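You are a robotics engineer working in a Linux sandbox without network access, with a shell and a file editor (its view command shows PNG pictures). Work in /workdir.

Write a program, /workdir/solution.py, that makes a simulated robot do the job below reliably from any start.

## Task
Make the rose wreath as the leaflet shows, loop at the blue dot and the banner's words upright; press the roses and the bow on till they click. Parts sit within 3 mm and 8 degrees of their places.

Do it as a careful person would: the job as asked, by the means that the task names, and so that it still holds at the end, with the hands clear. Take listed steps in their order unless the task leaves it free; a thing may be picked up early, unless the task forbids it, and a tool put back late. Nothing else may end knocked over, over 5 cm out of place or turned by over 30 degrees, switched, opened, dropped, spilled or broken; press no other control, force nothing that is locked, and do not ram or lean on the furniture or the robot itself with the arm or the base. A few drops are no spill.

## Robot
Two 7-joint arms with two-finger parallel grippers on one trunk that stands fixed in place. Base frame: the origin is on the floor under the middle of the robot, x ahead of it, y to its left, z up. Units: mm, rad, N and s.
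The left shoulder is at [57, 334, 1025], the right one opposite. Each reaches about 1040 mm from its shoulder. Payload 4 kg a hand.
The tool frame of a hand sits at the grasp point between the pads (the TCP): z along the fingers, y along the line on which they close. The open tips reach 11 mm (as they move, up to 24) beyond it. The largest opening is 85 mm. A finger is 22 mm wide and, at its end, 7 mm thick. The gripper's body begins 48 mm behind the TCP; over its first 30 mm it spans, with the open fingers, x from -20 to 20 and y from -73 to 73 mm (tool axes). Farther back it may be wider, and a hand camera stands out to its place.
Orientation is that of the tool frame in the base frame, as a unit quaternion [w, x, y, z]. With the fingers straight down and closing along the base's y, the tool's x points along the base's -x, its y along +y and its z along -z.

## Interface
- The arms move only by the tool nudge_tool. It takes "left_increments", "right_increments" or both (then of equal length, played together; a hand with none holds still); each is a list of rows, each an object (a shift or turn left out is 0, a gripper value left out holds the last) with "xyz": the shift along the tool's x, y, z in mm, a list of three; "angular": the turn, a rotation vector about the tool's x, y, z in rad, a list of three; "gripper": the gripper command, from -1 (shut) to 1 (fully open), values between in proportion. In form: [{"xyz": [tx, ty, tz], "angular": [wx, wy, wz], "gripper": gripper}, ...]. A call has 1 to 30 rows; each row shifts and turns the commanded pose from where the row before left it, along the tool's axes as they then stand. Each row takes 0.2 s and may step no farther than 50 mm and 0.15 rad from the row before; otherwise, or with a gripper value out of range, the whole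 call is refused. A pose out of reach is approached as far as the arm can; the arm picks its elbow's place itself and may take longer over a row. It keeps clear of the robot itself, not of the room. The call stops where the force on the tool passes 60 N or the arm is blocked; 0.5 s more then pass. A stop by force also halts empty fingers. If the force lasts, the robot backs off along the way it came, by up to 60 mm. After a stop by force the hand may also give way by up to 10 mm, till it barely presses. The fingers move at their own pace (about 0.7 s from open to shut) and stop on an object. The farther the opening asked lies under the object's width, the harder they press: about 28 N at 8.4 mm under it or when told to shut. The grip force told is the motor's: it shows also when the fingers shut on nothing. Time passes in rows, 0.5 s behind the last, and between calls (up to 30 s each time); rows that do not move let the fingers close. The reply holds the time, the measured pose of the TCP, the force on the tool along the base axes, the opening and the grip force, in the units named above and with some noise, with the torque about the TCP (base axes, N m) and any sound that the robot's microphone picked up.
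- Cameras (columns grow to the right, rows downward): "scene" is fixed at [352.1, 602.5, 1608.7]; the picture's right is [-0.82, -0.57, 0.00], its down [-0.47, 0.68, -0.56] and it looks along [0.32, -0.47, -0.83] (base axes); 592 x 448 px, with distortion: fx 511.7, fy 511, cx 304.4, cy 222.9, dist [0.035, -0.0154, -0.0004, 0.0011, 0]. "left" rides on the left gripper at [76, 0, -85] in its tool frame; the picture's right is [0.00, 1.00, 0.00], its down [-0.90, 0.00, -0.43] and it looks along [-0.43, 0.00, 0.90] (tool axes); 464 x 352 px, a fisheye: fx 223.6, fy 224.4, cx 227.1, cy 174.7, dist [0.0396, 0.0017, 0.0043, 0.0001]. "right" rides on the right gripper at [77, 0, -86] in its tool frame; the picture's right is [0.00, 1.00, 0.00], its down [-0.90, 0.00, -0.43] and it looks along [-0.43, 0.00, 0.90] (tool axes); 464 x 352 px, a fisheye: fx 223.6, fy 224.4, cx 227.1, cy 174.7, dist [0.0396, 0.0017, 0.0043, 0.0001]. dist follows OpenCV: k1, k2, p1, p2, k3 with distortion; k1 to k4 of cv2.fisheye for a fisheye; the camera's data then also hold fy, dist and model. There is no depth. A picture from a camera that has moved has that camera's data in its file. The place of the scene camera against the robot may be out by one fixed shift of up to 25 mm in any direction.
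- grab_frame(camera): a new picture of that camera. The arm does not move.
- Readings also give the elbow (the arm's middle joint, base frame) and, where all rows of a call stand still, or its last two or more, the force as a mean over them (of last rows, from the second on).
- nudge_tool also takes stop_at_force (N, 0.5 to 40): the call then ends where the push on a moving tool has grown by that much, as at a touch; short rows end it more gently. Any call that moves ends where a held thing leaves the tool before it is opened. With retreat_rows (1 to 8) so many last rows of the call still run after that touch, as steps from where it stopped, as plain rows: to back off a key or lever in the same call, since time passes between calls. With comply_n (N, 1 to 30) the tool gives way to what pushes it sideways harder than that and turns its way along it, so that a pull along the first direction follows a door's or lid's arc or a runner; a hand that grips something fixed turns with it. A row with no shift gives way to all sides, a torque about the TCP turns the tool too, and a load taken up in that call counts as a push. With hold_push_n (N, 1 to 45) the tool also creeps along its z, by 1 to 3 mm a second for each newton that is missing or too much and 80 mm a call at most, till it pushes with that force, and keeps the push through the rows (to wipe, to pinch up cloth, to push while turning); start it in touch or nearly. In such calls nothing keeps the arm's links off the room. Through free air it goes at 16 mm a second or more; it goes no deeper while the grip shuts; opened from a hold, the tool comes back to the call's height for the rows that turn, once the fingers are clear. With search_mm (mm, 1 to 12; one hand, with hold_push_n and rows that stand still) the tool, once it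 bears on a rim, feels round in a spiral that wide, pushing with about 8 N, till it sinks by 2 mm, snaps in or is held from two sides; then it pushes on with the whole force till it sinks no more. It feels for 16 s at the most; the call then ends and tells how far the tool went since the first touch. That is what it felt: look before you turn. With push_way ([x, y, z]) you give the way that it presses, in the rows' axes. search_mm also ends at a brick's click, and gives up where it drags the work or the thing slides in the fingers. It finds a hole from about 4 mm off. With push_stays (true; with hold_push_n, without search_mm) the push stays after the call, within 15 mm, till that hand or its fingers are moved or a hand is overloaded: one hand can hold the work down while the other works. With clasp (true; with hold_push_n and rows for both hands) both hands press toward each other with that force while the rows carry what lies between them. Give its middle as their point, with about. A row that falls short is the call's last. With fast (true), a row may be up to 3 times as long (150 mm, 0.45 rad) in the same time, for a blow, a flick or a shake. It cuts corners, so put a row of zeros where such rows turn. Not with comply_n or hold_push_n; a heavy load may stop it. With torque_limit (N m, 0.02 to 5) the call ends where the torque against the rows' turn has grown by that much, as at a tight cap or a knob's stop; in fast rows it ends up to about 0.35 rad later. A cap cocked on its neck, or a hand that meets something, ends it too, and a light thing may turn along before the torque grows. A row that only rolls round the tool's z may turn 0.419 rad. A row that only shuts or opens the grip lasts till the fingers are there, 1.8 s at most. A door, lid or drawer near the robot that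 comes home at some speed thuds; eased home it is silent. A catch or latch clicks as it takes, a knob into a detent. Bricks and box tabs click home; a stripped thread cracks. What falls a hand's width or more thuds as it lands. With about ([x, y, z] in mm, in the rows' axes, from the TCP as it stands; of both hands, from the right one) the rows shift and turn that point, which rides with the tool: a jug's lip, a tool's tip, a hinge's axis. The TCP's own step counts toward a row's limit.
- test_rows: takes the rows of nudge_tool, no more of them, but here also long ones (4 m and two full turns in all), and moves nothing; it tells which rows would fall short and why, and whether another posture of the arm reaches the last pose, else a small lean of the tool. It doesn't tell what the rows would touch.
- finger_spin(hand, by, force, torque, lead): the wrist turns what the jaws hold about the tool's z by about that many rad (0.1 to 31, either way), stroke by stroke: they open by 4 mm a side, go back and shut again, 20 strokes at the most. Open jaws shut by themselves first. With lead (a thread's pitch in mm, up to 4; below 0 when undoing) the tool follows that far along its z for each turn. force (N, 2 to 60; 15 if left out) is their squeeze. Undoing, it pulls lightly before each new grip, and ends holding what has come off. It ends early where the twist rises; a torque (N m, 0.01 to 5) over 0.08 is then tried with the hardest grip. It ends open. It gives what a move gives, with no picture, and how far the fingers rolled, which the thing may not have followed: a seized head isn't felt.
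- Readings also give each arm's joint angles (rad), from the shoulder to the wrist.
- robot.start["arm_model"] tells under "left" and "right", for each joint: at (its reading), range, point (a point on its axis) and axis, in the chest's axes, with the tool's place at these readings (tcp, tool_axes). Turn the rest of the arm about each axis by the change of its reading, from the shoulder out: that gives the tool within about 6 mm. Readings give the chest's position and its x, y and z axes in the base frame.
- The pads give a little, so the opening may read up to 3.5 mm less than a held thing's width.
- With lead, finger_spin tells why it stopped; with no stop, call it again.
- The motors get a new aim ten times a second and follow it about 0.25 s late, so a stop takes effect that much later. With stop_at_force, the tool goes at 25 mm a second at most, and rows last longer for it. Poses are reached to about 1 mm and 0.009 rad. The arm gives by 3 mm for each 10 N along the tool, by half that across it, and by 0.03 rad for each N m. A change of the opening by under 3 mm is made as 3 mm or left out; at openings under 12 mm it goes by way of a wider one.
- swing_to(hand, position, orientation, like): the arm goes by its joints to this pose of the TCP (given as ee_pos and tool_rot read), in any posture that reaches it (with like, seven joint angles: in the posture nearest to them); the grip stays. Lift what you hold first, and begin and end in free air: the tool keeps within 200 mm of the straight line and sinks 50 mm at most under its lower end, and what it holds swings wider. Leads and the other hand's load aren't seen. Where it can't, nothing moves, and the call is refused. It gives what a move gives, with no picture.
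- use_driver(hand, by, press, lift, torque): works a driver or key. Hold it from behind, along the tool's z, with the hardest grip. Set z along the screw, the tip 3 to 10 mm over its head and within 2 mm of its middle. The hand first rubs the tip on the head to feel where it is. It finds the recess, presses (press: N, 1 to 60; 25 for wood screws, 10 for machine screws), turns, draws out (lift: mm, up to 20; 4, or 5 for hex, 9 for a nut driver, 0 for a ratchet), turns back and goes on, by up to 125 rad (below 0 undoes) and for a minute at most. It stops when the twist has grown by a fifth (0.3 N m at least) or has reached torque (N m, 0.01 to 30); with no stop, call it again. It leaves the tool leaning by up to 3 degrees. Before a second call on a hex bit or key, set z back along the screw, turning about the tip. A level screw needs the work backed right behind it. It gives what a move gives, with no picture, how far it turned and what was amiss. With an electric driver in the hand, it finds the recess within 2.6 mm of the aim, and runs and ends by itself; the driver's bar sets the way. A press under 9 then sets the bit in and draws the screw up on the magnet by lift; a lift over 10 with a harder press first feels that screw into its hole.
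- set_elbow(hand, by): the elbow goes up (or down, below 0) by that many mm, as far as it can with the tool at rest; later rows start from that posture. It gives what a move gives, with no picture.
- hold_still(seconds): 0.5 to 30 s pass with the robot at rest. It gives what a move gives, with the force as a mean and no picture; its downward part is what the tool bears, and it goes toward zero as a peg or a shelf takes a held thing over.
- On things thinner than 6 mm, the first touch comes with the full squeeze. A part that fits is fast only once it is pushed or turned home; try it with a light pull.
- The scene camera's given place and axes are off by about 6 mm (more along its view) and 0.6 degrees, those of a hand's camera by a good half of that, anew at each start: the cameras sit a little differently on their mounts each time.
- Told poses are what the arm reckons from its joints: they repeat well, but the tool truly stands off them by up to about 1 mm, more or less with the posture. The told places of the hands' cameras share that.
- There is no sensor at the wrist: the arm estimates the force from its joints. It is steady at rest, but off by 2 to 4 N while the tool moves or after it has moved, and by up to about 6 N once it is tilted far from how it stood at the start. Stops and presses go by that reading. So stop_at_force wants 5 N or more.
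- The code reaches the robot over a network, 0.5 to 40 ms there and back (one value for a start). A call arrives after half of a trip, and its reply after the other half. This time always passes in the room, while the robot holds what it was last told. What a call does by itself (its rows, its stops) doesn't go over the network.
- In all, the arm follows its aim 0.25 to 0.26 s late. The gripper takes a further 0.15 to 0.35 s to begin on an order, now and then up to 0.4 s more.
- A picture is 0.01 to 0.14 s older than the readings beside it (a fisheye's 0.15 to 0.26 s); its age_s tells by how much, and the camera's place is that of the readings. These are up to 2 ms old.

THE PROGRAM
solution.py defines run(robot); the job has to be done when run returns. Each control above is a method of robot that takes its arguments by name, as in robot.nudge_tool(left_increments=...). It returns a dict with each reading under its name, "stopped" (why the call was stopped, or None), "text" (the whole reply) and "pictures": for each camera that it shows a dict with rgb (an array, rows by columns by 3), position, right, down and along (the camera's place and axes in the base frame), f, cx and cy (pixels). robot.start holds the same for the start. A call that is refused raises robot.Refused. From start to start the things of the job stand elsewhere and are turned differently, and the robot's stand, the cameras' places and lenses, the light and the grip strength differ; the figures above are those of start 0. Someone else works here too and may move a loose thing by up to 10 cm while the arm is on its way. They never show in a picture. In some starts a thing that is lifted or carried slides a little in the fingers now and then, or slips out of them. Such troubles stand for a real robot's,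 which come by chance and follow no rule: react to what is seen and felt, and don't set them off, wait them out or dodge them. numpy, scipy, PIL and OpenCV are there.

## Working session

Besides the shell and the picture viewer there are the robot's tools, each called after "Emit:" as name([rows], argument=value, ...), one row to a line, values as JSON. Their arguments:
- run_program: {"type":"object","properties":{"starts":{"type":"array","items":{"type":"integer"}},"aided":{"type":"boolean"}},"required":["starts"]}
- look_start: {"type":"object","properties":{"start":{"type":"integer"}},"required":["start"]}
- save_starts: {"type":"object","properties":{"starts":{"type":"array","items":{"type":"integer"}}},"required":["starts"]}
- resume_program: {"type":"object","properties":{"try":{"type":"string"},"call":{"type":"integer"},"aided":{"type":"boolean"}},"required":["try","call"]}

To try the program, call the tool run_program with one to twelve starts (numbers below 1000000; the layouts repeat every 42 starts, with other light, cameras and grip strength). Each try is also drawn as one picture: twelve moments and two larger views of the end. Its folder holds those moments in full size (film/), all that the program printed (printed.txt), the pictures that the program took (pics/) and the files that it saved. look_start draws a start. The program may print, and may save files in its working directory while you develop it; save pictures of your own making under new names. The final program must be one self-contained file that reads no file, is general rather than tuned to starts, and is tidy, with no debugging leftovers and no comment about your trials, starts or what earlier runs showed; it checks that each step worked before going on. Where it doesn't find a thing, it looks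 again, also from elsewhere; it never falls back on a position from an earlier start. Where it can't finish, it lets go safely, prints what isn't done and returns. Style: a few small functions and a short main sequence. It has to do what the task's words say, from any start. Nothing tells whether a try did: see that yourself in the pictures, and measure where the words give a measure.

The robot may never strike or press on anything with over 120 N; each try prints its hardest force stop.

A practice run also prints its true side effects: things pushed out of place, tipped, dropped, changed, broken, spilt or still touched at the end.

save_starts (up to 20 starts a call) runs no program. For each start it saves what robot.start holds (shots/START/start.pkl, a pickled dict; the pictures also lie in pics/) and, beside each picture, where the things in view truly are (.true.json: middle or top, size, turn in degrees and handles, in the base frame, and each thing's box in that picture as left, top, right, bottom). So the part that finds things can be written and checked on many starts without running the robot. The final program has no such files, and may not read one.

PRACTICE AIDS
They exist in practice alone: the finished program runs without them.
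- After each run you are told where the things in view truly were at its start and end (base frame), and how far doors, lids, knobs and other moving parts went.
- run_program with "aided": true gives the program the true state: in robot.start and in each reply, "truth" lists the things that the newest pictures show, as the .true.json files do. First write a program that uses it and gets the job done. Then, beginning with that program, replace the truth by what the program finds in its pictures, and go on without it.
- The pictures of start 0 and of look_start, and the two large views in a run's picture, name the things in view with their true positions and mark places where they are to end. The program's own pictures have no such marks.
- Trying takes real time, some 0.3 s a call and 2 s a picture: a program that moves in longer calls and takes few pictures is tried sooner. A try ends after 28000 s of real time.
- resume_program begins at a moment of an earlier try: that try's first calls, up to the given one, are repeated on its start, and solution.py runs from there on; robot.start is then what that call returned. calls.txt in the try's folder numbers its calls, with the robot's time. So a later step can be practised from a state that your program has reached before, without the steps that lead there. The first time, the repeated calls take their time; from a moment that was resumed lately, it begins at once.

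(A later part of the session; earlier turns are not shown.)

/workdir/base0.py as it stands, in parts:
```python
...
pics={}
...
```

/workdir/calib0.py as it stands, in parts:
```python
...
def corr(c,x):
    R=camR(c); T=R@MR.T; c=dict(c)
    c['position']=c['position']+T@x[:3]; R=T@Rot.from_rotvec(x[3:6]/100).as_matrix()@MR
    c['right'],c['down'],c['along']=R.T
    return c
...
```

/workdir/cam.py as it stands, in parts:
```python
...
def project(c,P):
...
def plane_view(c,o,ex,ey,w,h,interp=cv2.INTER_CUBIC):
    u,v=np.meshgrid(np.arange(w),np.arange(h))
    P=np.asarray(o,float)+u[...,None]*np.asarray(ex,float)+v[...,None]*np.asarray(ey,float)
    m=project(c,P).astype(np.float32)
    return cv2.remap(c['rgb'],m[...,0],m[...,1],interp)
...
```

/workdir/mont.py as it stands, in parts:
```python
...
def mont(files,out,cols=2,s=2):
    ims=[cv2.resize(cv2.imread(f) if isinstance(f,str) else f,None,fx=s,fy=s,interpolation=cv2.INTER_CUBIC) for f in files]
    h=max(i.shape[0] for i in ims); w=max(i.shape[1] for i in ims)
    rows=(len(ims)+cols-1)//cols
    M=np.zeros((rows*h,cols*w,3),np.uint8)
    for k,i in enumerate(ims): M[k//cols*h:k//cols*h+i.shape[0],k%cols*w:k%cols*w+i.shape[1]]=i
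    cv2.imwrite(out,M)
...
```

```bash
cd /workdir; cat calib0.py; cat crops.py; cat mont.py; cat tab.py; cat solution.py | tail -80
```

```text
import pickle,numpy as np,sys
from cam import *
from base0 import qR
from scipy.spatial.transform import Rotation as Rot
from scipy.optimize import least_squares
from scipy.ndimage import gaussian_filter1d
np.set_printoptions(suppress=True,precision=3,linewidth=200)
a=np.radians(25.485)
MR=np.array([[0,1,0],[-np.cos(a),0,-np.sin(a)],[-np.sin(a),0,np.cos(a)]]).T
MP={'L':np.array([76.8,0,-86.2]),'R':np.array([76.8,0,-84.8])}
def corr(c,x):
    R=camR(c); T=R@MR.T; c=dict(c)
    c['position']=c['position']+T@x[:3]; R=T@Rot.from_rotvec(x[3:6]/100).as_matrix()@MR
    c['right'],c['down'],c['along']=R.T
    return c
def sample(img,uv):
    sh=uv.shape[:-1]; m=uv.reshape(-1,sh[-1],2).astype(np.float32)
    return cv2.remap(img,m[...,0],m[...,1],cv2.INTER_LINEAR).reshape(sh+img.shape[2:])
def circle_edges(c,ctr,z,R,sign,reach,n=120,chan=None):
    th=np.linspace(0,2*np.pi,n,endpoint=False); N=np.c_[np.cos(th),np.sin(th),0*th]; Tn=np.c_[-np.sin(th),np.cos(th),0*th]
    P=np.r_[ctr,z]+R*N
    t=np.arange(-reach,reach+.01,.2); s=np.linspace(-1,1,5)*min(1.5,R/15)
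    Q=P[:,None,None]+t[None,None,:,None]*N[:,None,None]+s[None,:,None,None]*Tn[:,None,None]
    uv=project(c,Q); img=c['rgb'].astype(np.float32)
    col=sample(img,uv).mean(1)
    f=col[...,2] if chan is None else chan(col)
    g=gaussian_filter1d(f,2,axis=1,order=1)*sign/(f.mean(1,keepdims=True) if chan is None else 1)
    i=g[:,1:-1].argmax(1)+1; k=np.arange(n)
    a,b,d=g[k,i-1],g[k,i],g[k,i+1]; off=np.clip(.5*(a-d)/(a-2*b+d-1e-9),-1,1)
    tt=t[i]+off*.2
    u=project(c,P+tt[:,None]*N)
    ok=(b>.01)&(col[...,0].min(1)>50)&(u[:,0]>5)&(u[:,0]<458)&(u[:,1]>5)&(u[:,1]<300)&(np.hypot(u[:,0]-227,u[:,1]-175)<235)
    if R>20: ok&=((c['position']-P)*N).sum(1)*sign<0
    else: ok&=((c['position']-P)*N).sum(1)>-.5*np.hypot(*(c['position']-P)[:,:2].T)
    return u[ok]
def calibrate(V,H,yaw):
    x=np.r_[np.zeros(6),H,758,116,69,H[0]+92*np.cos(yaw),H[1]+92*np.sin(yaw),10]
    for reach in (7,3,2):
        E=[]
        for c in V:
            d=corr(c,x)
            E.append((circle_edges(d,x[6:8],x[8],x[9],1,reach),circle_edges(d,x[6:8],x[8],x[10],-1,reach),circle_edges(d,x[11:13],x[8],x[13],1,min(reach,5),40,lambda q:(q[...,0]-q[...,2])/200)))
        def res(x,per=False):
            out=[]
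            for c,(e0,e1,e2) in zip(V,E):
                d=corr(c,x)
                out.append(np.r_[np.linalg.norm(on_z(d,e0,x[8])[:,:2]-x[6:8],axis=1)-x[9],np.linalg.norm(on_z(d,e1,x[8])[:,:2]-x[6:8],axis=1)-x[10],np.linalg.norm(on_z(d,e2,x[8])[:,:2]-x[11:13],axis=1)-x[13]])
            return out if per else np.concatenate(out)
        x=least_squares(res,x,loss='soft_l1',f_scale=.3).x
    print(x,'dot r',np.linalg.norm(x[11:13]-x[6:8]),'yaw',np.degrees(np.arctan2(*(x[11:13]-x[6:8])[::-1])))
    print([round(np.median(abs(r)),2) for r in res(x,True)])
    return x,E
if __name__=='__main__':
    P=pickle.load(open('runs/006_start32/pics.pkl','rb'))
    X={}
    for n in 'LR':
        V=[c for k,c in P.items() if k.startswith(n+'h')]
        x,E=calibrate(V,np.array([525,8.]),0.02); X[n]=x
        for c,(e0,e1,e2) in zip(V,E):
            d=corr(c,x)
            def r(p):
                return np.r_[np.linalg.norm(on_z(d,e0,p[2])[:,:2]-p[:2],axis=1)-x[9],np.linalg.norm(on_z(d,e1,p[2])[:,:2]-p[:2],axis=1)-x[10]]
            o=least_squares(r,x[6:9],loss='soft_l1',f_scale=.2); print(o.x-x[6:9],np.median(abs(o.fun)).round(2),len(e0),len(e1),len(e2))
    pickle.dump(X,open('cal32.pkl','wb'))
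from cam import *; import pickle
from mont import mont
def look_at(c,tgt,half,n=400,up=None):
    d=np.array(tgt,float)-c['position']; d/=np.linalg.norm(d)
    ex=np.array(c['right']); ex=ex-d*(ex@d); ex/=np.linalg.norm(ex); ey=np.cross(d,ex)
    ex,ey=-ex,-ey
    r=2*half/n
    return plane_view(c,np.array(tgt)-half*ex-half*ey,ex*r,ey*r,n,n)[:,:,::-1].copy()
if __name__=='__main__':
    P=pickle.load(open('runs/006_start32/pics.pkl','rb'))
    A=[look_at(P['Lleaf%d'%k],[483,305,768],45,440) for k in (0,3,4,7)]+[look_at(P['Lloop%d'%k],[541,216,768],35,440) for k in (0,2,3,7)]+[look_at(P['Lpeg%d'%k],[438,38,768],25,440) for k in (0,2,3,7)]
    mont(A,'v/a.png',4,1)
    A=[look_at(P['Rrose%d'%k],[519,-267,775],35,440) for k in (0,1,3,6)]+[look_at(P['Rbow%d'%k],[660,-375,775],50,440) for k in (0,1,2,3,5,6,7,8)]
    mont(A,'v/b.png',4,1)
import sys,cv2,numpy as np
def mont(files,out,cols=2,s=2):
    ims=[cv2.resize(cv2.imread(f) if isinstance(f,str) else f,None,fx=s,fy=s,interpolation=cv2.INTER_CUBIC) for f in files]
    h=max(i.shape[0] for i in ims); w=max(i.shape[1] for i in ims)
    rows=(len(ims)+cols-1)//cols
    M=np.zeros((rows*h,cols*w,3),np.uint8)
    for k,i in enumerate(ims): M[k//cols*h:k//cols*h+i.shape[0],k%cols*w:k%cols*w+i.shape[1]]=i
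    cv2.imwrite(out,M)
if __name__=='__main__':
    mont(sys.argv[4:],sys.argv[1],int(sys.argv[2]),float(sys.argv[3]))
import json,glob,pickle,sys
def things(i):
    d={}
    for f in glob.glob(f'shots/{i}/pics/*.true.json'):
        for t in json.load(open(f))['things']:
            d[(t['name'],tuple(t['centre']))]=t
    return list(d.values())
if __name__=='__main__':
  names=set()
  for i in range(40):
    T=things(i)
    s=pickle.load(open(f'shots/{i}/start.pkl','rb'))
    print('==',i,s['left_ee_pos'],s['right_ee_pos'],s['chest position'])
    for t in T:
        names.add((t['name']))
        if t['name'] in('wreath hoop','greeting banner','hanging loop'): print('  ',t['name'][-6:],t['centre'],t['yaw'],t['foot_top_z'],end='')
    print()
    print('    ',[(tuple(int(c) for c in t['centre']),t['tilt']) for t in T if t['name'] not in('wreath hoop','greeting banner','hanging loop','leaf pair')])
  print(names)
        rv=Rot.from_matrix(s.R.T@R).as_rotvec()
        n=int(max(1,np.ceil(np.linalg.norm(p-s.p)/step),np.ceil(np.linalg.norm(rv)/turn)))
        out=[]
        for i in range(n):
            Ri=s.R@Rot.from_rotvec(rv*i/n).as_matrix()
            row={'xyz':(Ri.T@(p-s.p)/n).tolist(),'angular':(rv/n).tolist()}
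            if grip is not None: row['gripper']=grip
            out.append(row)
        s.p=p; s.R=R
        return out
    def send(s,rows,**kw):
        for i in range(0,len(rows),30):
            s.last=s.r.nudge_tool(**{s.n+'_increments':rows[i:i+30]},**kw)
            if 'heard' in s.last: print('  HEARD',s.last['heard'],s.last[s.n+'_ee_pos'],s.last[s.n+'_force'])
            if s.last['stopped']: s.sync(); break
        return s.last
    def go(s,p,R=None,step=45,grip=None,**kw):
        R=s.R if R is None else R
        r=s.send(s.rows(p,R,step,grip=grip),**kw)
        e=np.array(r[s.n+'_ee_pos'])-p
        a=Rot.from_matrix(qR(r[s.n+'_tool_rot'])@R.T).as_rotvec()
        if np.linalg.norm(e)>2 or np.linalg.norm(a)>.02:
            print(s.n,'go',np.round(p,1),'err',e.round(2),np.degrees(a).round(2),'t',r['time'])
        return r
    def cam_go(s,campos,R,**kw):
        return s.go(np.array(campos)-R@np.array([76.,0,-85]),R,**kw)
def G(w): return float(np.clip(w/42.5-1,-1,1))
pics={}
def shot(a,name):
    a.send([{}]); st={k:v for k,v in a.last.items() if k.startswith(a.n)}
    r=a.r.grab_frame(camera=a.n); pics[name]=dict(r['pictures'][a.n],state=st,truth=r.get('truth'))
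    a.truth=r.get('truth')
    return r
def st(a,tag):
    r=a.last; extra=[l for l in r['text'].split('\n') if not l.startswith(('left','right','chest','time'))]
    print(tag,r['time'],r[a.n+'_ee_pos'],r[a.n+'_force'],'open',r[a.n+'_opening'],r[a.n+'_grasp_force'],extra)
def near(a,name='wreath rose'):
    T=[t for t in a.truth if t['name']==name]
    t=min(T,key=lambda t:np.linalg.norm(np.array(t['centre'])-a.p)); print('   truth',t['centre'],t['yaw'],t['tilt'],t['foot_top_z'])
    return t
def probe(a,p,zc,depth=2.5):
    offs=[(0,0)]+[(r*np.cos(t),r*np.sin(t)) for r,n in((1.4,6),(2.7,12)) for t in np.arange(n)*2*np.pi/n]
    for d in offs:
        q=np.array(p)+d
        a.send(a.rows([*q,zc+2.5],a.R)+[{}]+a.rows([*q,zc-depth],a.R,step=1)+[{},{}])
        b=np.array(a.last[a.n+'_ee_pos']); print('  probe',np.round(d,1),(b[:2]-p).round(1),round(b[2]-zc,1),a.last[a.n+'_force'])
        if b[2]<zc-depth+1: return q
        a.send(a.rows([*q,zc+2.5],a.R))
def run(robot):
    L=Arm(robot,'left'); Rr=Arm(robot,'right')
    Rr.go([450,-400,950],DOWN)
    H=np.array([525.6,7.4])
    def peg(k): a=np.radians(1.5+40*k); return H+92*np.array([np.cos(a),np.sin(a)])
    R=Rz(90)@DOWN
    L.go([483,305,830],R,grip=G(28)); L.go([483,305,790]); shot(L,'lo'); L.send([{'gripper':-1}]); st(L,'leaf'); shot(L,'lc')
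    L.go([483,305,850]); R=Rz(41.5)@DOWN; p=peg(5); L.go([*p,850],R); L.go([*p,812]); shot(L,'lh'); near(L,'leaf pair')
    q=probe(L,p,806.5,3.5)
    for z in np.arange(800,783,-2):
        L.go([*q,z],step=1); L.send([{},{}]); st(L,'z%.1f'%z)
    shot(L,'ld'); near(L,'leaf pair')
    L.send([{'gripper':G(28)}]); L.go([*q,860]); shot(L,'lu'); near(L,'leaf pair'); near(L,'wreath hoop')
    L.go([450,400,950],DOWN)
    H=np.array([524.9,8.0])
    x,y,z=551.3,-369.6,790
    Rr.go([x,y,840],DOWN,grip=G(58)); Rr.go([x,y,z]); Rr.send([{}]); st(Rr,'rose z%d'%z)
    Rr.send([{'gripper':G(39.5)},{},{}]); st(Rr,'grip'); 
    Rr.go([x,y,860]); p=peg(5); Rr.go([*p,860]); Rr.go([*p,818])
    p=probe(Rr,p,814.5,3)
    for z in np.arange(808,798,-1.5):
        Rr.go([*p,z],step=.5); Rr.send([{},{}]); st(Rr,'z%.1f'%z)
    shot(Rr,'a'); near(Rr)
    Rr.send([{'gripper':G(56)}]); Rr.go([*p,850]); shot(Rr,'b'); near(Rr)
    Rr.send([{'gripper':-1}]); Rr.go([*p,834]); 
    for z in np.arange(830,805,-2):
        Rr.go([*p,z],step=.5); Rr.send([{},{}]); st(Rr,'z%.1f'%(z))
        shot(Rr,'a'); near(Rr)
        if Rr.last['right_force'][2]>35: break
    Rr.go([*p,860]); shot(Rr,'c'); near(Rr)
    Rr.go([p[0]+20,p[1]-60,830],Rz(60)@Ry(-45)@DOWN,grip=1); shot(Rr,'d')
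    pickle.dump(pics,open('pics.pkl','wb'))
```

View /workdir/start0/pics/000_scene.png

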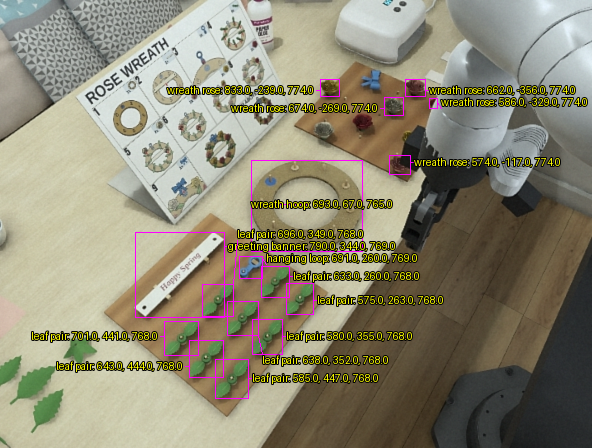

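```bash
cd /workdir; python -c "
import pickle
P=pickle.load(open('runs/004_start0/pics.pkl','rb')); print(list(P))
P=pickle.load(open('runs/006_start32/pics.pkl','rb')); print(list(P))
print({k:v for k,v in P['Lh00'].items() if k!='rgb'})
"; ls v; cat lf.py; cat ov.py; python crops.py
```

```text
['r_over', 'r_mid', 'r_low', 'r_bow', 'l_over', 'l_leaf', 'l_loop', 'l_banner', 'l_hoop', 'l_hoop2', 'l_hoop3', 'l_leaflet']
['Lh00', 'Lh01', 'Lh02', 'Lh03', 'Lh04', 'Lh05', 'Lh06', 'Lh07', 'Lh08', 'Lh09', 'Lh10', 'Lh11', 'Lh12', 'Lh13', 'Lh14', 'Lh15', 'Lh16', 'Lh17', 'Lh18', 'Lh19', 'Lh20', 'Lleaf0', 'Lloop0', 'Lban0', 'Lpeg0', 'Lleaf1', 'Lloop1', 'Lban1', 'Lpeg1', 'Lleaf2', 'Lloop2', 'Lban2', 'Lpeg2', 'Lleaf3', 'Lloop3', 'Lban3', 'Lpeg3', 'Lleaf4', 'Lloop4', 'Lban4', 'Lpeg4', 'Lleaf5', 'Lloop5', 'Lban5', 'Lpeg5', 'Lleaf6', 'Lloop6', 'Lban6', 'Lpeg6', 'Lleaf7', 'Lloop7', 'Lban7', 'Lpeg7', 'Rh00', 'Rh01', 'Rh02', 'Rh03', 'Rh04', 'Rh05', 'Rh06', 'Rh07', 'Rh08', 'Rh09', 'Rh10', 'Rh11', 'Rrose0', 'Rbow0', 'Rrose1', 'Rbow1', 'Rrose2', 'Rbow2', 'Rrose3', 'Rbow3', 'Rrose4', 'Rbow4', 'Rrose5', 'Rbow5', 'Rrose6', 'Rbow6', 'Rrose7', 'Rbow7', 'Rrose8', 'Rbow8']
{'position': array([517.5,   7.3, 976.4]), 'right': array([ 4.0e-04,  1.0e+00, -1.3e-03]), 'down': array([9.023e-01, 2.000e-04, 4.312e-01]), 'along': array([ 0.4312, -0.0014, -0.9023]), 'f': 223.6, 'cx': 227.1, 'cy': 174.7, 'fy': 224.4, 'dist': array([0.0396, 0.0017, 0.0043, 0.0001]), 'model': 'fisheye', 'age_s': 0.227, 'state': {'left_ee_pos': [594.6, 7.5, 890.0], 'left_tool_rot': [0.0, 0.0, 1.0, 0.0], 'left_force': [-1.3, 1.3, -0.7], 'left_mean force': [-1.71, 1.06, -1.2], 'left_torque': [-0.37, -0.24, 0.01], 'left_opening': 85.1, 'left_grasp_force': 0.1, 'left_joint angles': [0.225, 1.023, -0.862, 0.974, 0.717, 1.401, 2.225],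 'left_elbow': [408.8, 257.0, 1248.0], "left joints allow a turn about the tool's z of": [0.873, -5.934]}, 'truth': [{'name': 'wreath hoop', 'centre': [525.0, 8.0, 765.0], 'size': [232.0, 228.0, 31.0], 'yaw': -89.0, 'tilt': 0, 'foot_top_z': [750.0, 781.0]}, {'name': 'greeting banner', 'centre': [635.0, 305.0, 769.0], 'size': [205.0, 28.0, 3.0], 'yaw': -90.0, 'tilt': 0, 'foot_top_z': [768.0, 771.0]}, {'name': 'hanging loop', 'centre': [541.0, 216.0, 769.0], 'size': [26.0, 54.0, 11.0], 'yaw': 180.0, 'tilt': 0, 'foot_top_z': [764.0, 775.0]}, {'name': 'leaf pair', 'centre': [425.0, 397.0, 768.0], 'size': [80.0, 23.0, 8.0], 'yaw': -90.0, 'tilt': 0, 'foot_top_z': [764.0, 772.0]}, {'name': 'leaf pair', 'centre': [425.0, 305.0, 768.0], 'size': [80.0, 23.0, 8.0], 'yaw': -90.0, 'tilt': 0, 'foot_top_z': [764.0, 772.0]}, {'name': 'leaf pair', 'centre': [425.0, 213.0, 768.0], 'size': [80.0, 23.0, 8.0], 'yaw': -90.0, 'tilt': 0, 'foot_top_z': [764.0, 772.0]}, {'name': 'leaf pair', 'centre': [483.0, 397.0, 768.0], 'size': [80.0, 23.0, 8.0], 'yaw': -90.0, 'tilt': 0, 'foot_top_z': [764.0, 772.0]}, {'name': 'leaf pair', 'centre': [483.0, 305.0, 768.0], 'size': [80.0, 23.0, 8.0], 'yaw': -90.0, 'tilt': 0, 'foot_top_z': [764.0, 772.0]}, {'name': 'leaf pair', 'centre': [483.0, 213.0, 768.0], 'size': [80.0, 23.0, 8.0], 'yaw': -90.0, 'tilt': 0, 'foot_top_z': [764.0, 772.0]}, {'name': 'leaf pair', 'centre': [541.0, 397.0, 768.0], 'size': [80.0, 23.0, 8.0], 'yaw': -90.0, 'tilt': 0, 'foot_top_z': [764.0, 772.0]}, {'name': 'leaf pair', 'centre': [541.0, 305.0, 768.0], 'size': [80.0, 23.0, 8.0], 'yaw': -90.0, 'tilt': 0, 'foot_top_z': [764.0, 772.0]}, {'name': 'wreath rose', 'centre': [519.0, -267.0, 774.0], 'size': [44.0, 44.0, 36.0], 'yaw': -171.0, 'tilt': 0, 'foot_top_z': [756.0, 791.0]}, {'name':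 'wreath rose', 'centre': [443.0, -190.0, 774.0], 'size': [44.0, 44.0, 36.0], 'yaw': 103.0, 'tilt': 0, 'foot_top_z': [756.0, 791.0]}, {'name': 'wreath rose', 'centre': [672.0, -290.0, 774.0], 'size': [44.0, 44.0, 36.0], 'yaw': 139.0, 'tilt': 0, 'foot_top_z': [756.0, 791.0]}, {'name': 'wreath rose', 'centre': [464.0, -396.0, 774.0], 'size': [44.0, 44.0, 36.0], 'yaw': -61.0, 'tilt': 0, 'foot_top_z': [756.0, 791.0]}, {'name': 'wreath rose', 'centre': [551.0, -370.0, 774.0], 'size': [44.0, 44.0, 36.0], 'yaw': -90.0, 'tilt': 0, 'foot_top_z': [756.0, 791.0]}]}
a.png
b.png
m0.png
m1.png
m2.png
from cam import *; import pickle
from mont import mont
P=pickle.load(open('runs/005_start0/pics.pkl','rb'))
o=np.array([890,268,750.]); eu=np.array([0,-1.,0]); ev=np.array([.55,0,.835]); n=np.array([-.835,0,.55])
def view(k,u,v,half,res):
    N=int(2*half/res)
    return plane_view(P['lf%02d'%k],o+(u-half)*eu+(v+half)*ev,eu*res,-ev*res,N,N)[:,:,::-1]
mont([view(0,335,50,55,.125),view(5,185,50,55,.125),view(8,60,50,55,.125),view(14,360,215,55,.125)],'v/a.png',2,1)
from cam import *; import pickle
from mont import mont
from tab import things
A=[];B=[]
for i in range(42):
    s=pickle.load(open(f'shots/{i}/start.pkl','rb'))
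    T=things(i); lp=[t for t in T if t['name']=='hanging loop'][0]['centre']
    c=s['pictures']['scene']
    im=plane_view(c,[lp[0]+260,lp[1]+270,760],[0,-2.2,0],[-2.2,0,0],480,220)[:,:,::-1].copy()
    cv2.putText(im,str(i),(5,25),0,0.9,(0,0,255),2); A.append(im)
mont(A[:21],'v/a.png',3,1.25);mont(A[21:],'v/b.png',3,1.25)
```

View /workdir/v/a.png

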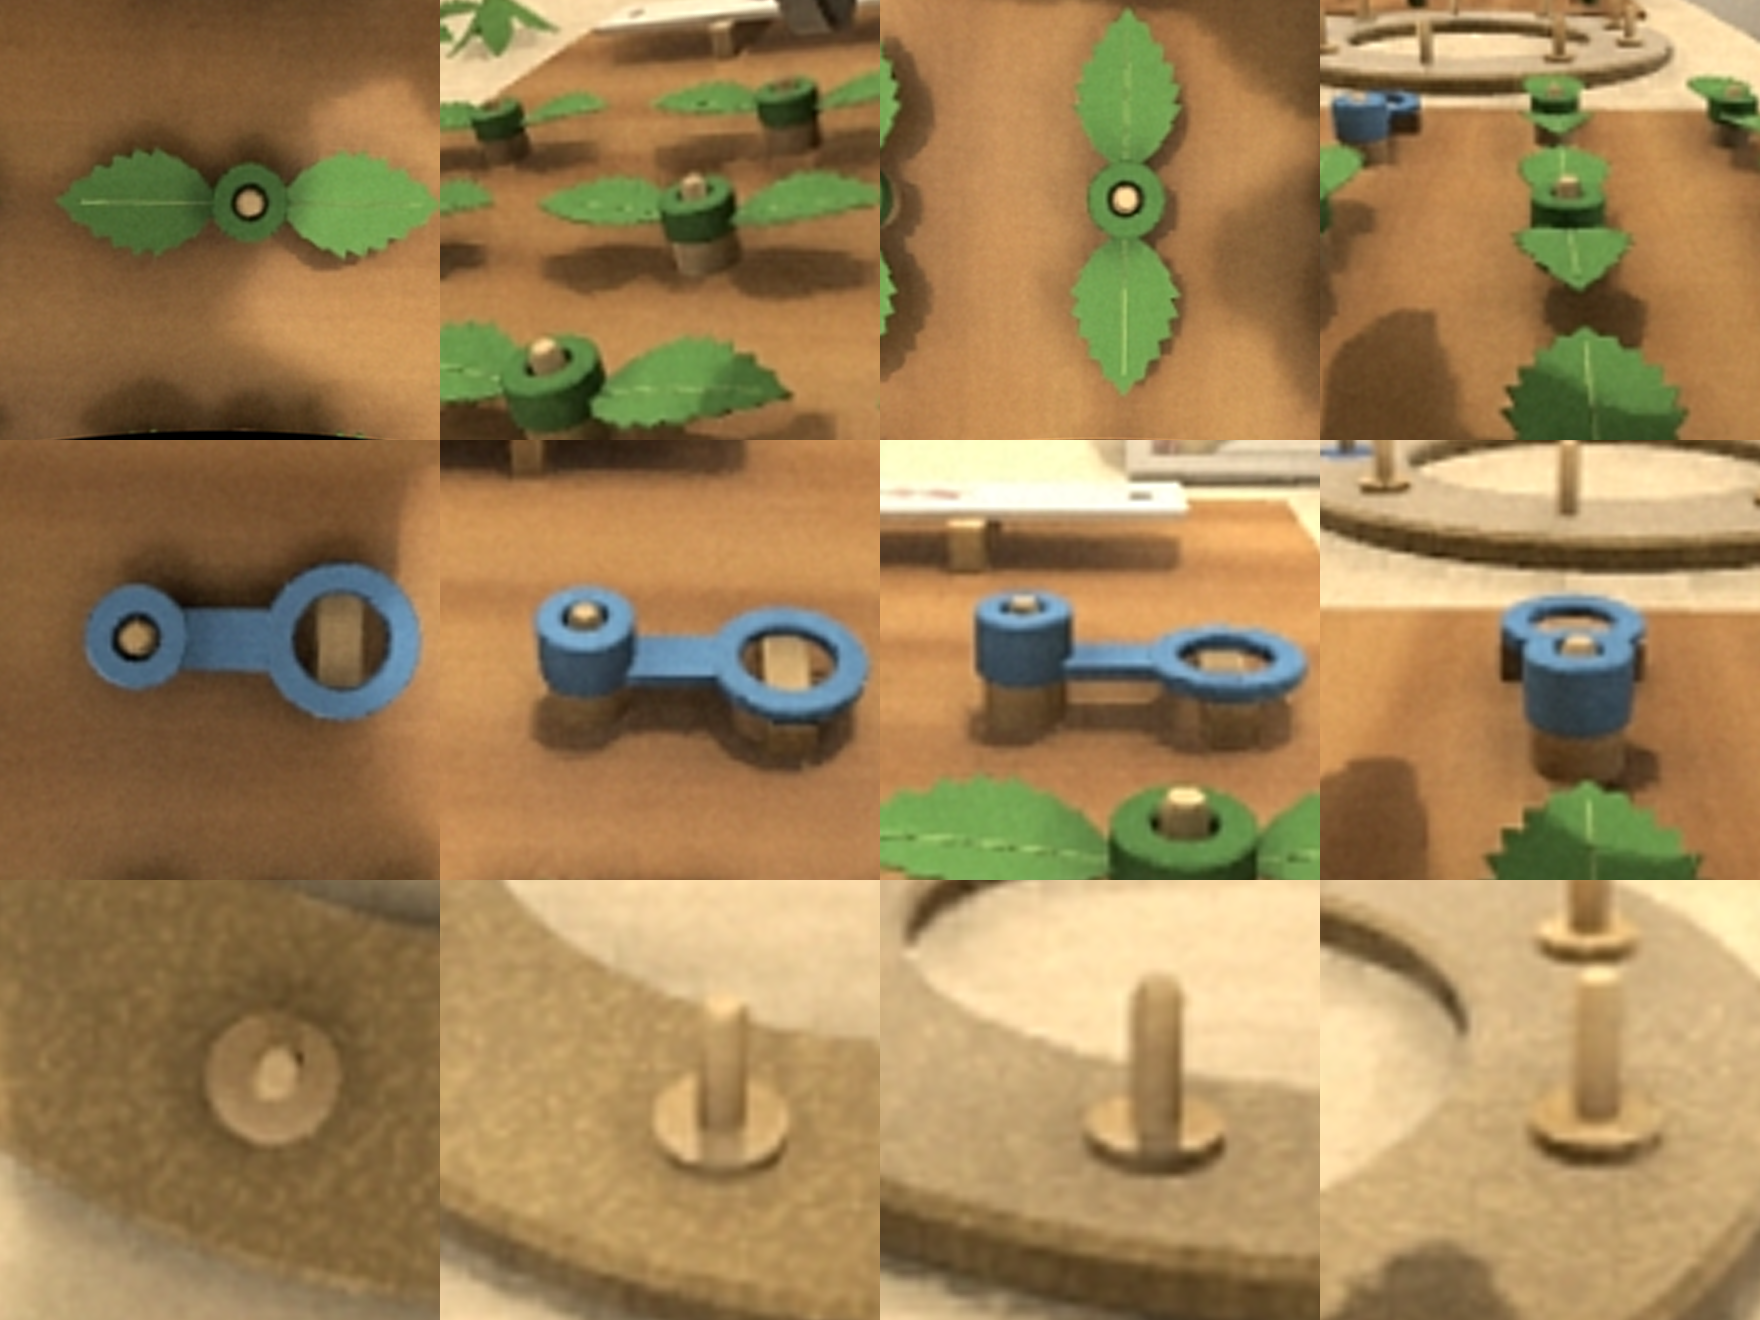

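View /workdir/v/b.png

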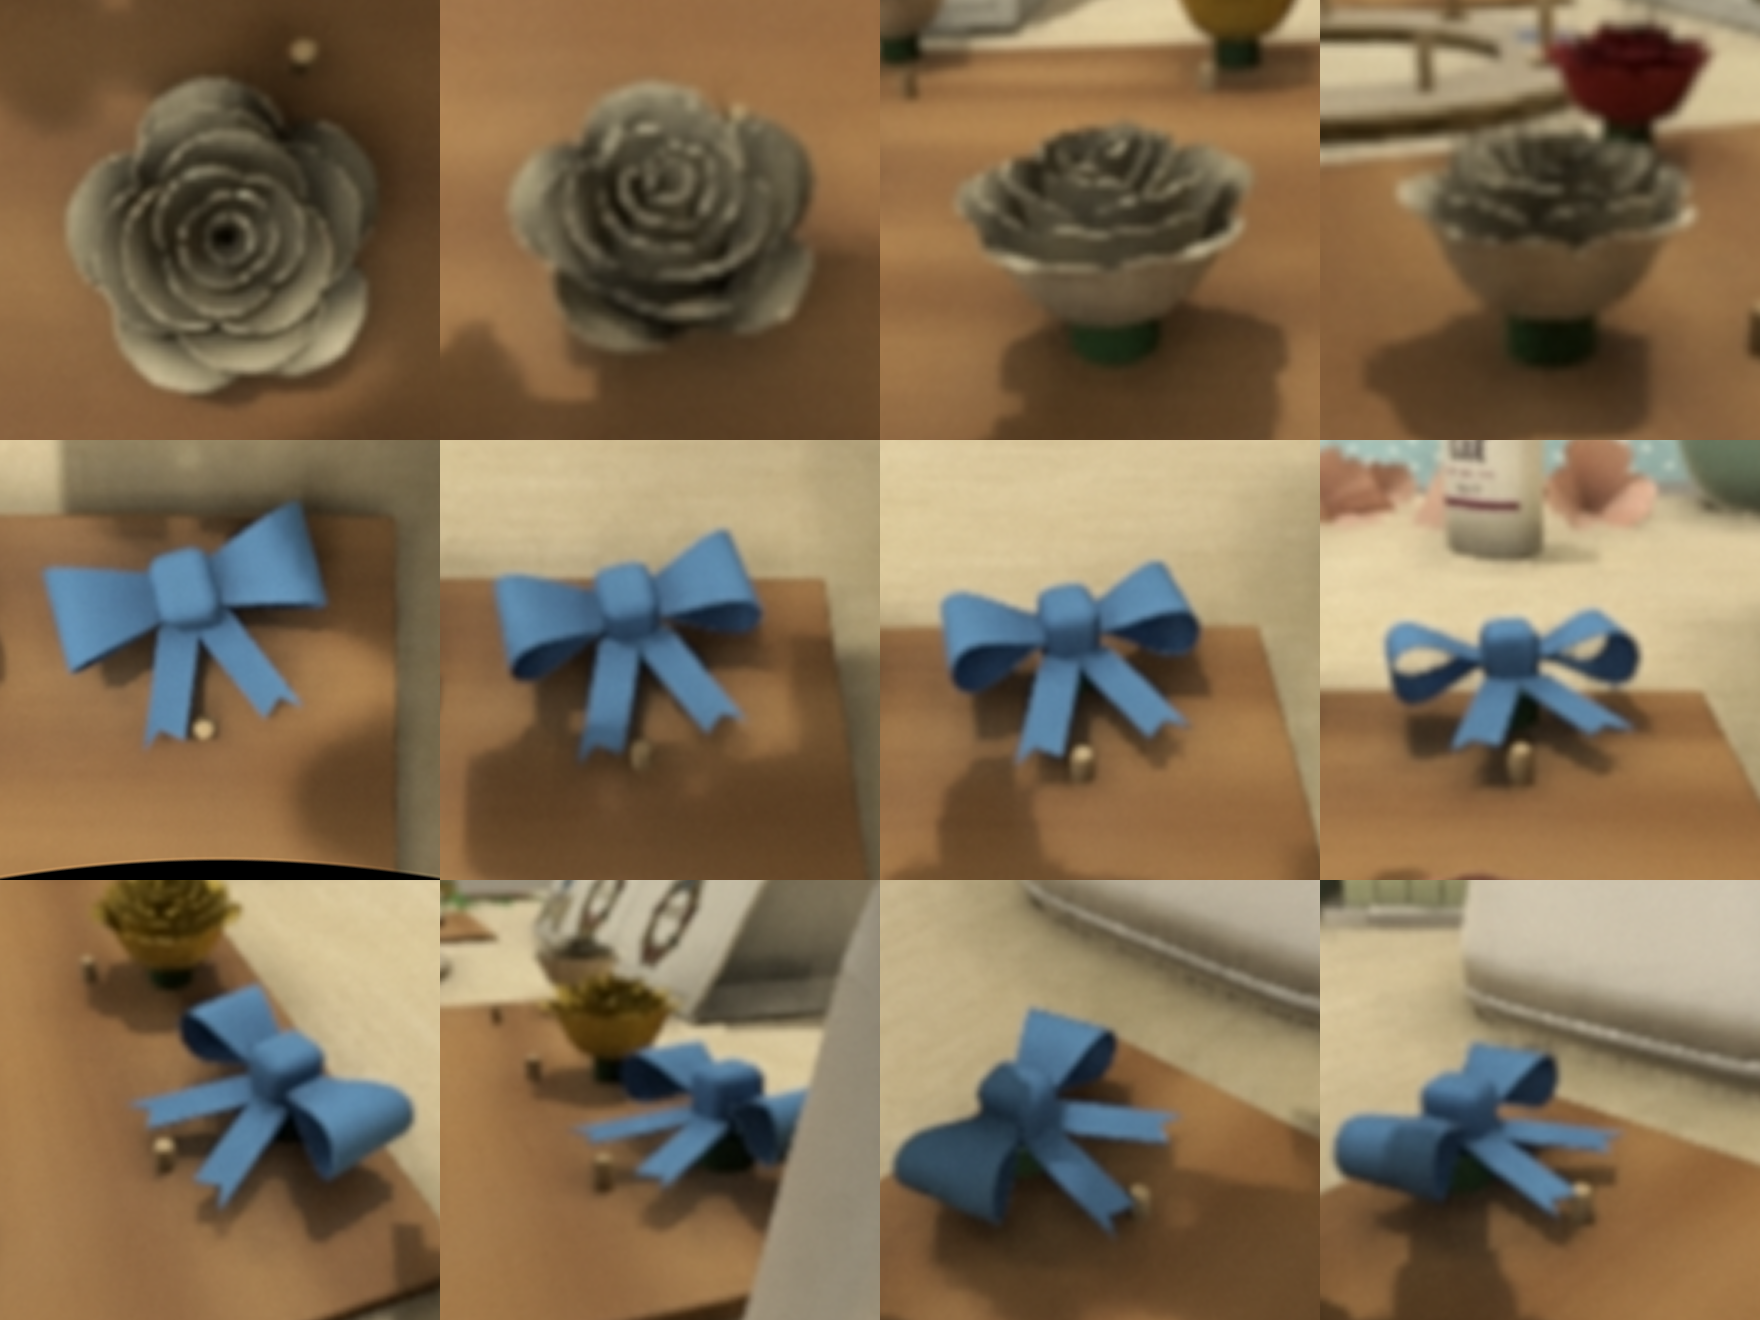

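```bash
cd /workdir; python -c "
import pickle
from mont import mont
P=pickle.load(open('runs/004_start0/pics.pkl','rb'))
for k in P: print(k,P[k]['position'],P[k]['along'])
mont([P[k]['rgb'][:,:,::-1].copy() for k in P],'v/a.png',4,1)
"
```

```text
r_over [ 523.6 -261.2 1084.8] [ 0.4277  0.002  -0.9039]
r_mid [ 613.  -260.9  986.5] [ 4.308e-01 -9.000e-04 -9.024e-01]
r_low [ 596.9 -269.8  914.9] [ 4.301e-01 -6.000e-04 -9.028e-01]
r_bow [ 703.2 -341.2  914.2] [ 4.294e-01  7.000e-04 -9.031e-01]
l_over [ 584.2  350.8 1036.1] [ 0.4258 -0.0033 -0.9048]
l_leaf [563.3 350.3 905.9] [ 4.293e-01 -5.000e-04 -9.032e-01]
l_loop [614.5 259.9 885.9] [ 0.4271  0.0017 -0.9042]
l_banner [706.7 339.2 914. ] [ 0.4292 -0.0023 -0.9032]
l_hoop [ 607.4   62.1 1004.7] [ 0.4321  0.0039 -0.9019]
l_hoop2 [637.   61.1 934.2] [ 4.284e-01 -1.000e-04 -9.035e-01]
l_hoop3 [556.7  62.  884. ] [ 4.312e-01  4.000e-04 -9.023e-01]
l_leaflet [ 642.7   61.4 1019.1] [ 0.8235  0.0016 -0.5674]
```

View /workdir/v/a.png

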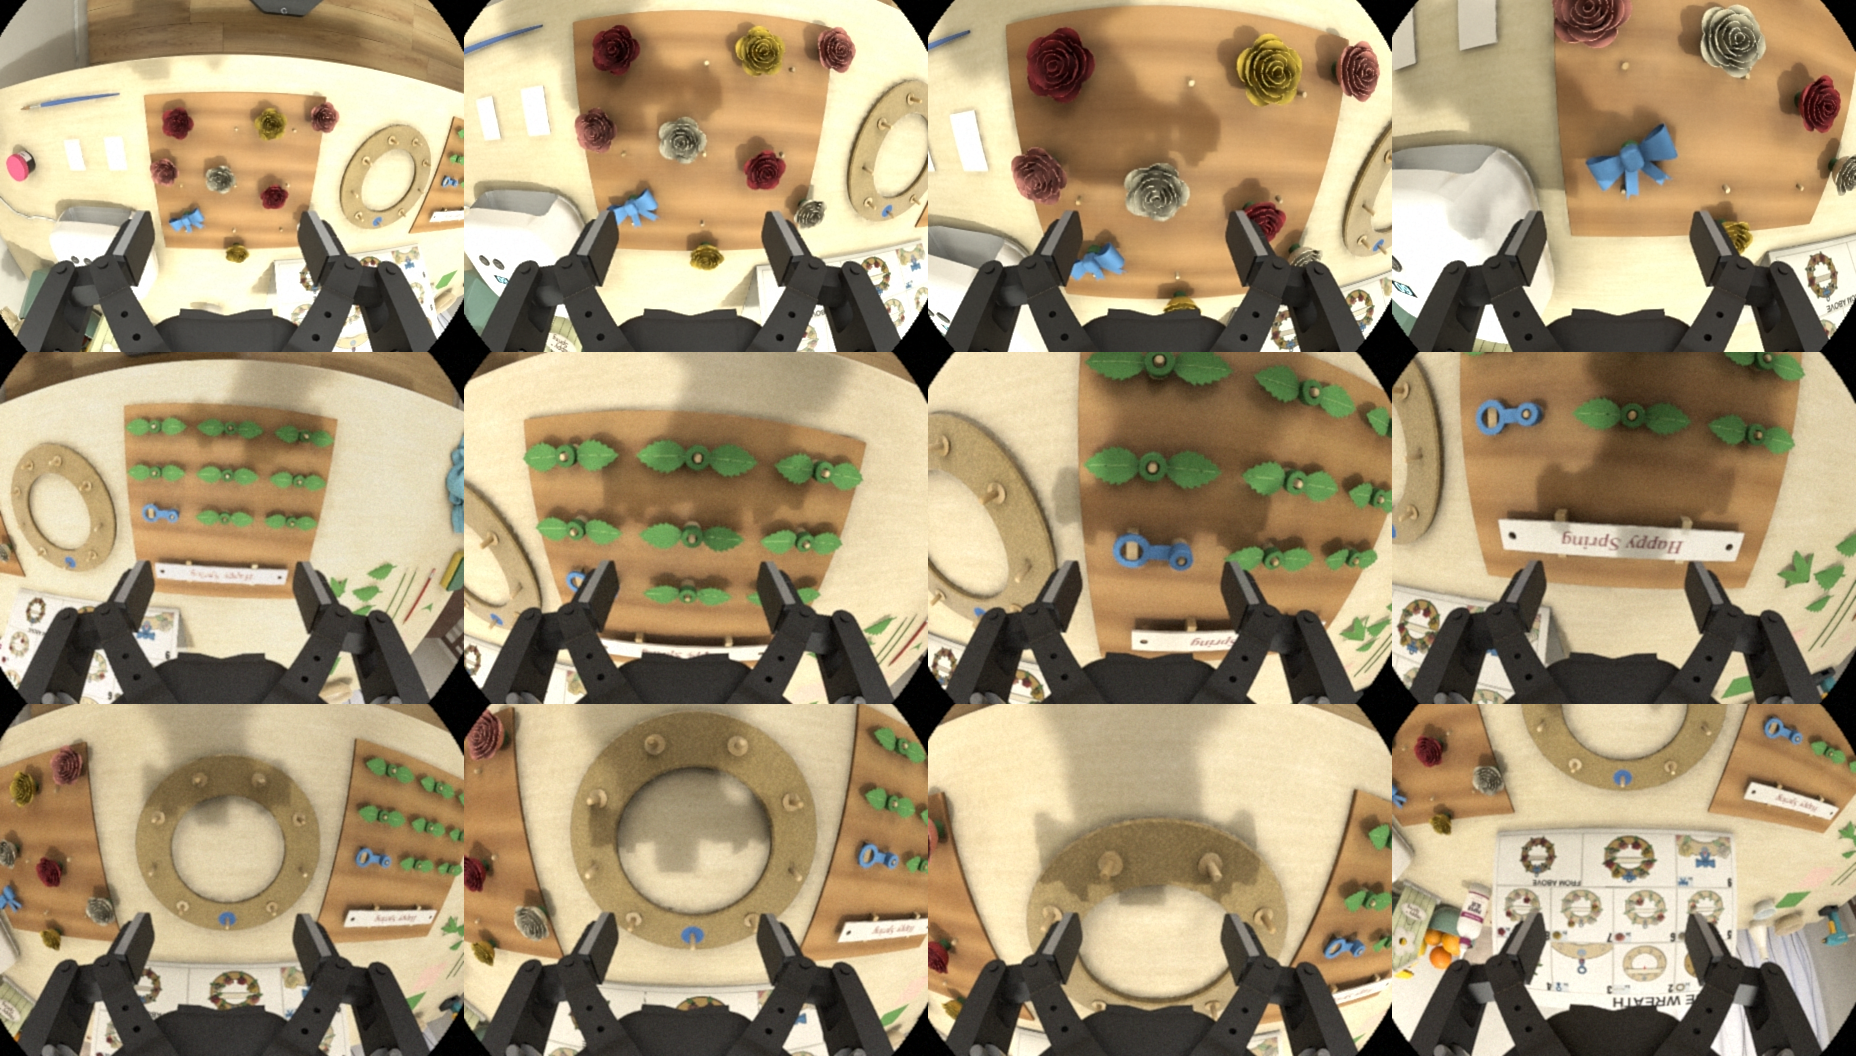

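```bash
cd /workdir; cat > hull.py <<'E'
import pickle,numpy as np,cv2
from cam import *; from calib0 import corr
from mont import mont
P=pickle.load(open('runs/006_start32/pics.pkl','rb')); X=pickle.load(open('cal32.pkl','rb'))
V=[corr(P['Rbow%d'%k],X['R']) for k in range(9)]
for c in V: print(c['position'].round(1))
r=.5
g=np.stack(np.meshgrid(np.arange(615,705,r),np.arange(-420,-330,r),np.arange(756,800,r),indexing='ij'),-1)
cnt=np.zeros(g.shape[:3])
for i,c in enumerate(V):
    f=c['rgb'].astype(np.float32); b=((f[...,2]-f[...,0])/(f[...,2]+f[...,0]+10)>0.0)|((f[...,1]-f[...,0])/(f[...,1]+f[...,0]+10)>0.08)
    uv=project(c,g).astype(np.float32)
    m=cv2.remap(b.astype(np.float32),uv[...,0].reshape(g.shape[0],-1),uv[...,1].reshape(g.shape[0],-1),cv2.INTER_LINEAR).reshape(g.shape[:3])
    if i!=6: cnt+=(m<.4)
H=cnt==0
np.save('bowhull.npy',g[H])
p=g[H]; print(len(p),p.min(0),p.max(0))
import itertools
ims=[]
for z in range(757,793,3):
    k=int((z-756)/r); im=cv2.cvtColor((255-np.clip(cnt[::-1,::-1,k]*80,0,255)).astype(np.uint8),cv2.COLOR_GRAY2BGR); cv2.putText(im,str(z),(2,15),0,.5,(0,0,255)); ims.append(im)
mont(ims,'v/a.png',4,2)
E
python hull.py
```

```text
[ 660.5 -372.8  906. ]
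[ 584.1 -373.2  905.9]
[ 551.4 -372.6  874.9]
[ 507.8 -373.5  830.1]
[ 658.4 -373.3  906. ]
[ 621.2 -475.3  875. ]
[ 606.1 -517.3  829.2]
[ 592.4 -291.4  875.2]
[ 567.2 -261.6  842.2]
161882 [ 643.5 -396.   756. ] [ 698.5 -334.   787.5]
```

View /workdir/v/a.png

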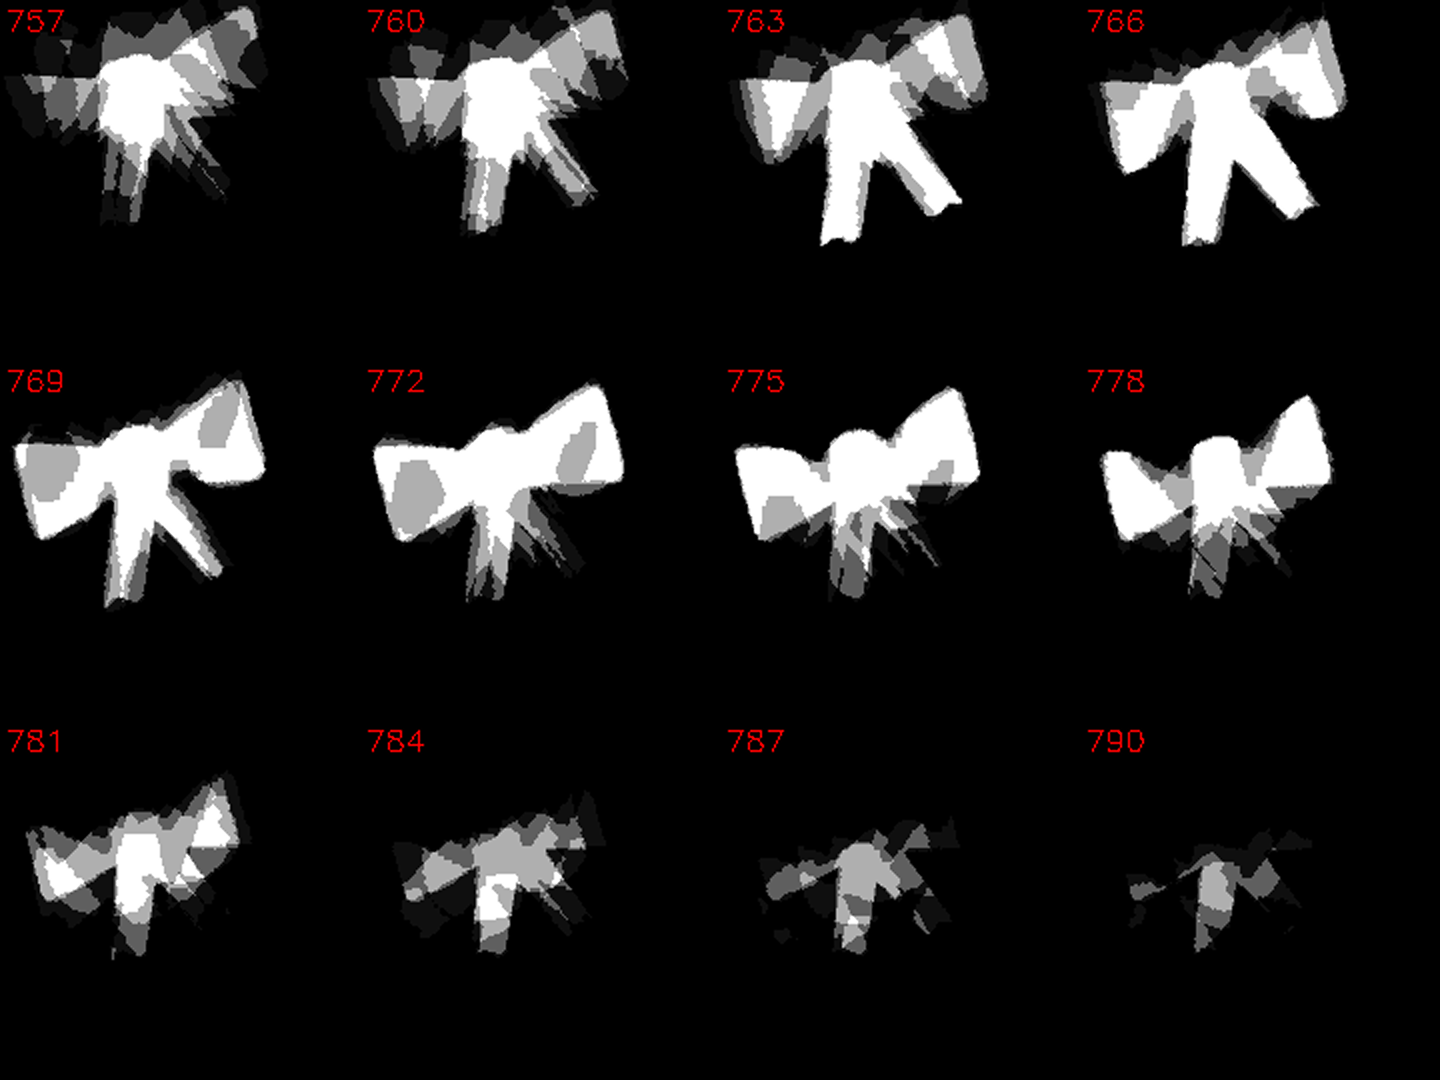

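```bash
cd /workdir; cat > fitbow.py <<'E'
import pickle,numpy as np,cv2
from cam import *; from calib0 import corr
from mont import mont
from scipy.spatial.transform import Rotation as Rot
from scipy.optimize import least_squares
np.set_printoptions(suppress=True,precision=2,linewidth=200)
P=pickle.load(open('runs/006_start32/pics.pkl','rb')); X=pickle.load(open('cal32.pkl','rb'))
V=[corr(P['Rbow%d'%k],X['R']) for k in (0,1,2,3,5,7,8)]
def model(q):
    kx,ky,kz,kc, wz,wl,wh,w0,w1,wm, tx,ty,tz,ta,tl,tw,te=q
    parts=[]
    parts.append(np.array([[sx*(kx-2*(i==0)-2*(i==1)*0-2*(i==2)),sy*(ky-2*(i!=0)),kc+sz*(kz-2*(i!=2))] for sx in(-1,1) for sy in(-1,1) for sz in(-1,1) for i in range(3)]))
    for s in (-1,1):
        t=np.linspace(0,np.pi,13)
        x=wl*np.sin(t); z=wz+wh*np.sin(2*t)*np.sin(t)**wm; w=w0+(w1-w0)*np.sin(t)
        for i in range(12):
            parts.append(np.array([[s*x[j],e*w[j],z[j]] for j in (i,i+1) for e in(-1,1)]))
        d=np.array([s*np.sin(ta/50),-np.cos(ta/50),0]); n=np.array([-d[1],d[0],0]); o=np.array([s*tx,0,tz])
        parts.append(np.array([o+d*l+n*e*tw+[0,0,(te-tz)*l/tl] for l in(0,tl) for e in(-1,1)]))
    return parts
S=4
def frame(c,tgt,half=48,n=96):
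    d=np.array(tgt,float)-c['position']; D=np.linalg.norm(d); d/=D
    ex=np.array(c['right']); ex=ex-d*(ex@d); ex/=np.linalg.norm(ex); ey=np.cross(d,ex); r=2*half/n
    im=plane_view(c,np.array(tgt)-half*ex-half*ey,ex*r,ey*r,n,n).astype(np.float32)
    def pr(P):
        q=(P-c['position'])@np.array([ex,ey,d]).T
        return (q[:,:2]/q[:,2:]*D+half)/r
    return im,pr
F=[frame(c,[668,-365,772]) for c in V]
M=[np.clip(((f[...,2]-f[...,0])/(f[...,2]+f[...,0]+10)+.2)/.4,0,1) for f,_ in F]
def render(parts,pr,n=96):
    im=np.zeros((n*S,n*S),np.uint8)
    for p in parts:
        cv2.fillConvexPoly(im,cv2.convexHull(((pr(p)*S+(S-1)/2)*16).astype(np.int32)),255,8,4)
    return cv2.GaussianBlur(cv2.resize(im,(n,n),interpolation=cv2.INTER_AREA).astype(np.float32)/255,(0,0),.7)
def res(x):
    R=Rot.from_euler('z',x[2]/50).as_matrix(); parts=[p@R.T+[x[0],x[1],756] for p in model(x[3:])]
    return np.concatenate([(render(parts,pr)-m).ravel() for (_,pr),m in zip(F,M)])
x=np.array([676,-364,50*np.radians(-75), 6.5,8,6,17, 16,31,9,4,12,1, 2,0,14,20,40,4.5,8])
for it in range(25):
    r=res(x); J=np.array([(res(x+.3*e)-res(x-.3*e))/.6 for e in np.eye(len(x))]).T
    x=x-np.linalg.solve(J.T@J+5*np.eye(len(x)),J.T@r)
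print(x,np.degrees(x[2]/50),(r**2).sum())
r=res(x).reshape(-1,96,96)
mont([np.clip(f[:,:,::-1],0,255).astype(np.uint8) for f,_ in F]+[cv2.cvtColor((128+127*a).astype(np.uint8),cv2.COLOR_GRAY2BGR) for a in r],'v/a.png',7,2.6)
E
python fitbow.py
```

```text
[ 678.44 -364.91  -64.77    6.12    7.74    6.17   16.82   15.78   29.63    9.32    4.49   11.59    1.2     0.49    0.     11.61   20.21   34.32    5.52    7.67] -74.21614683043596 492.13477
```

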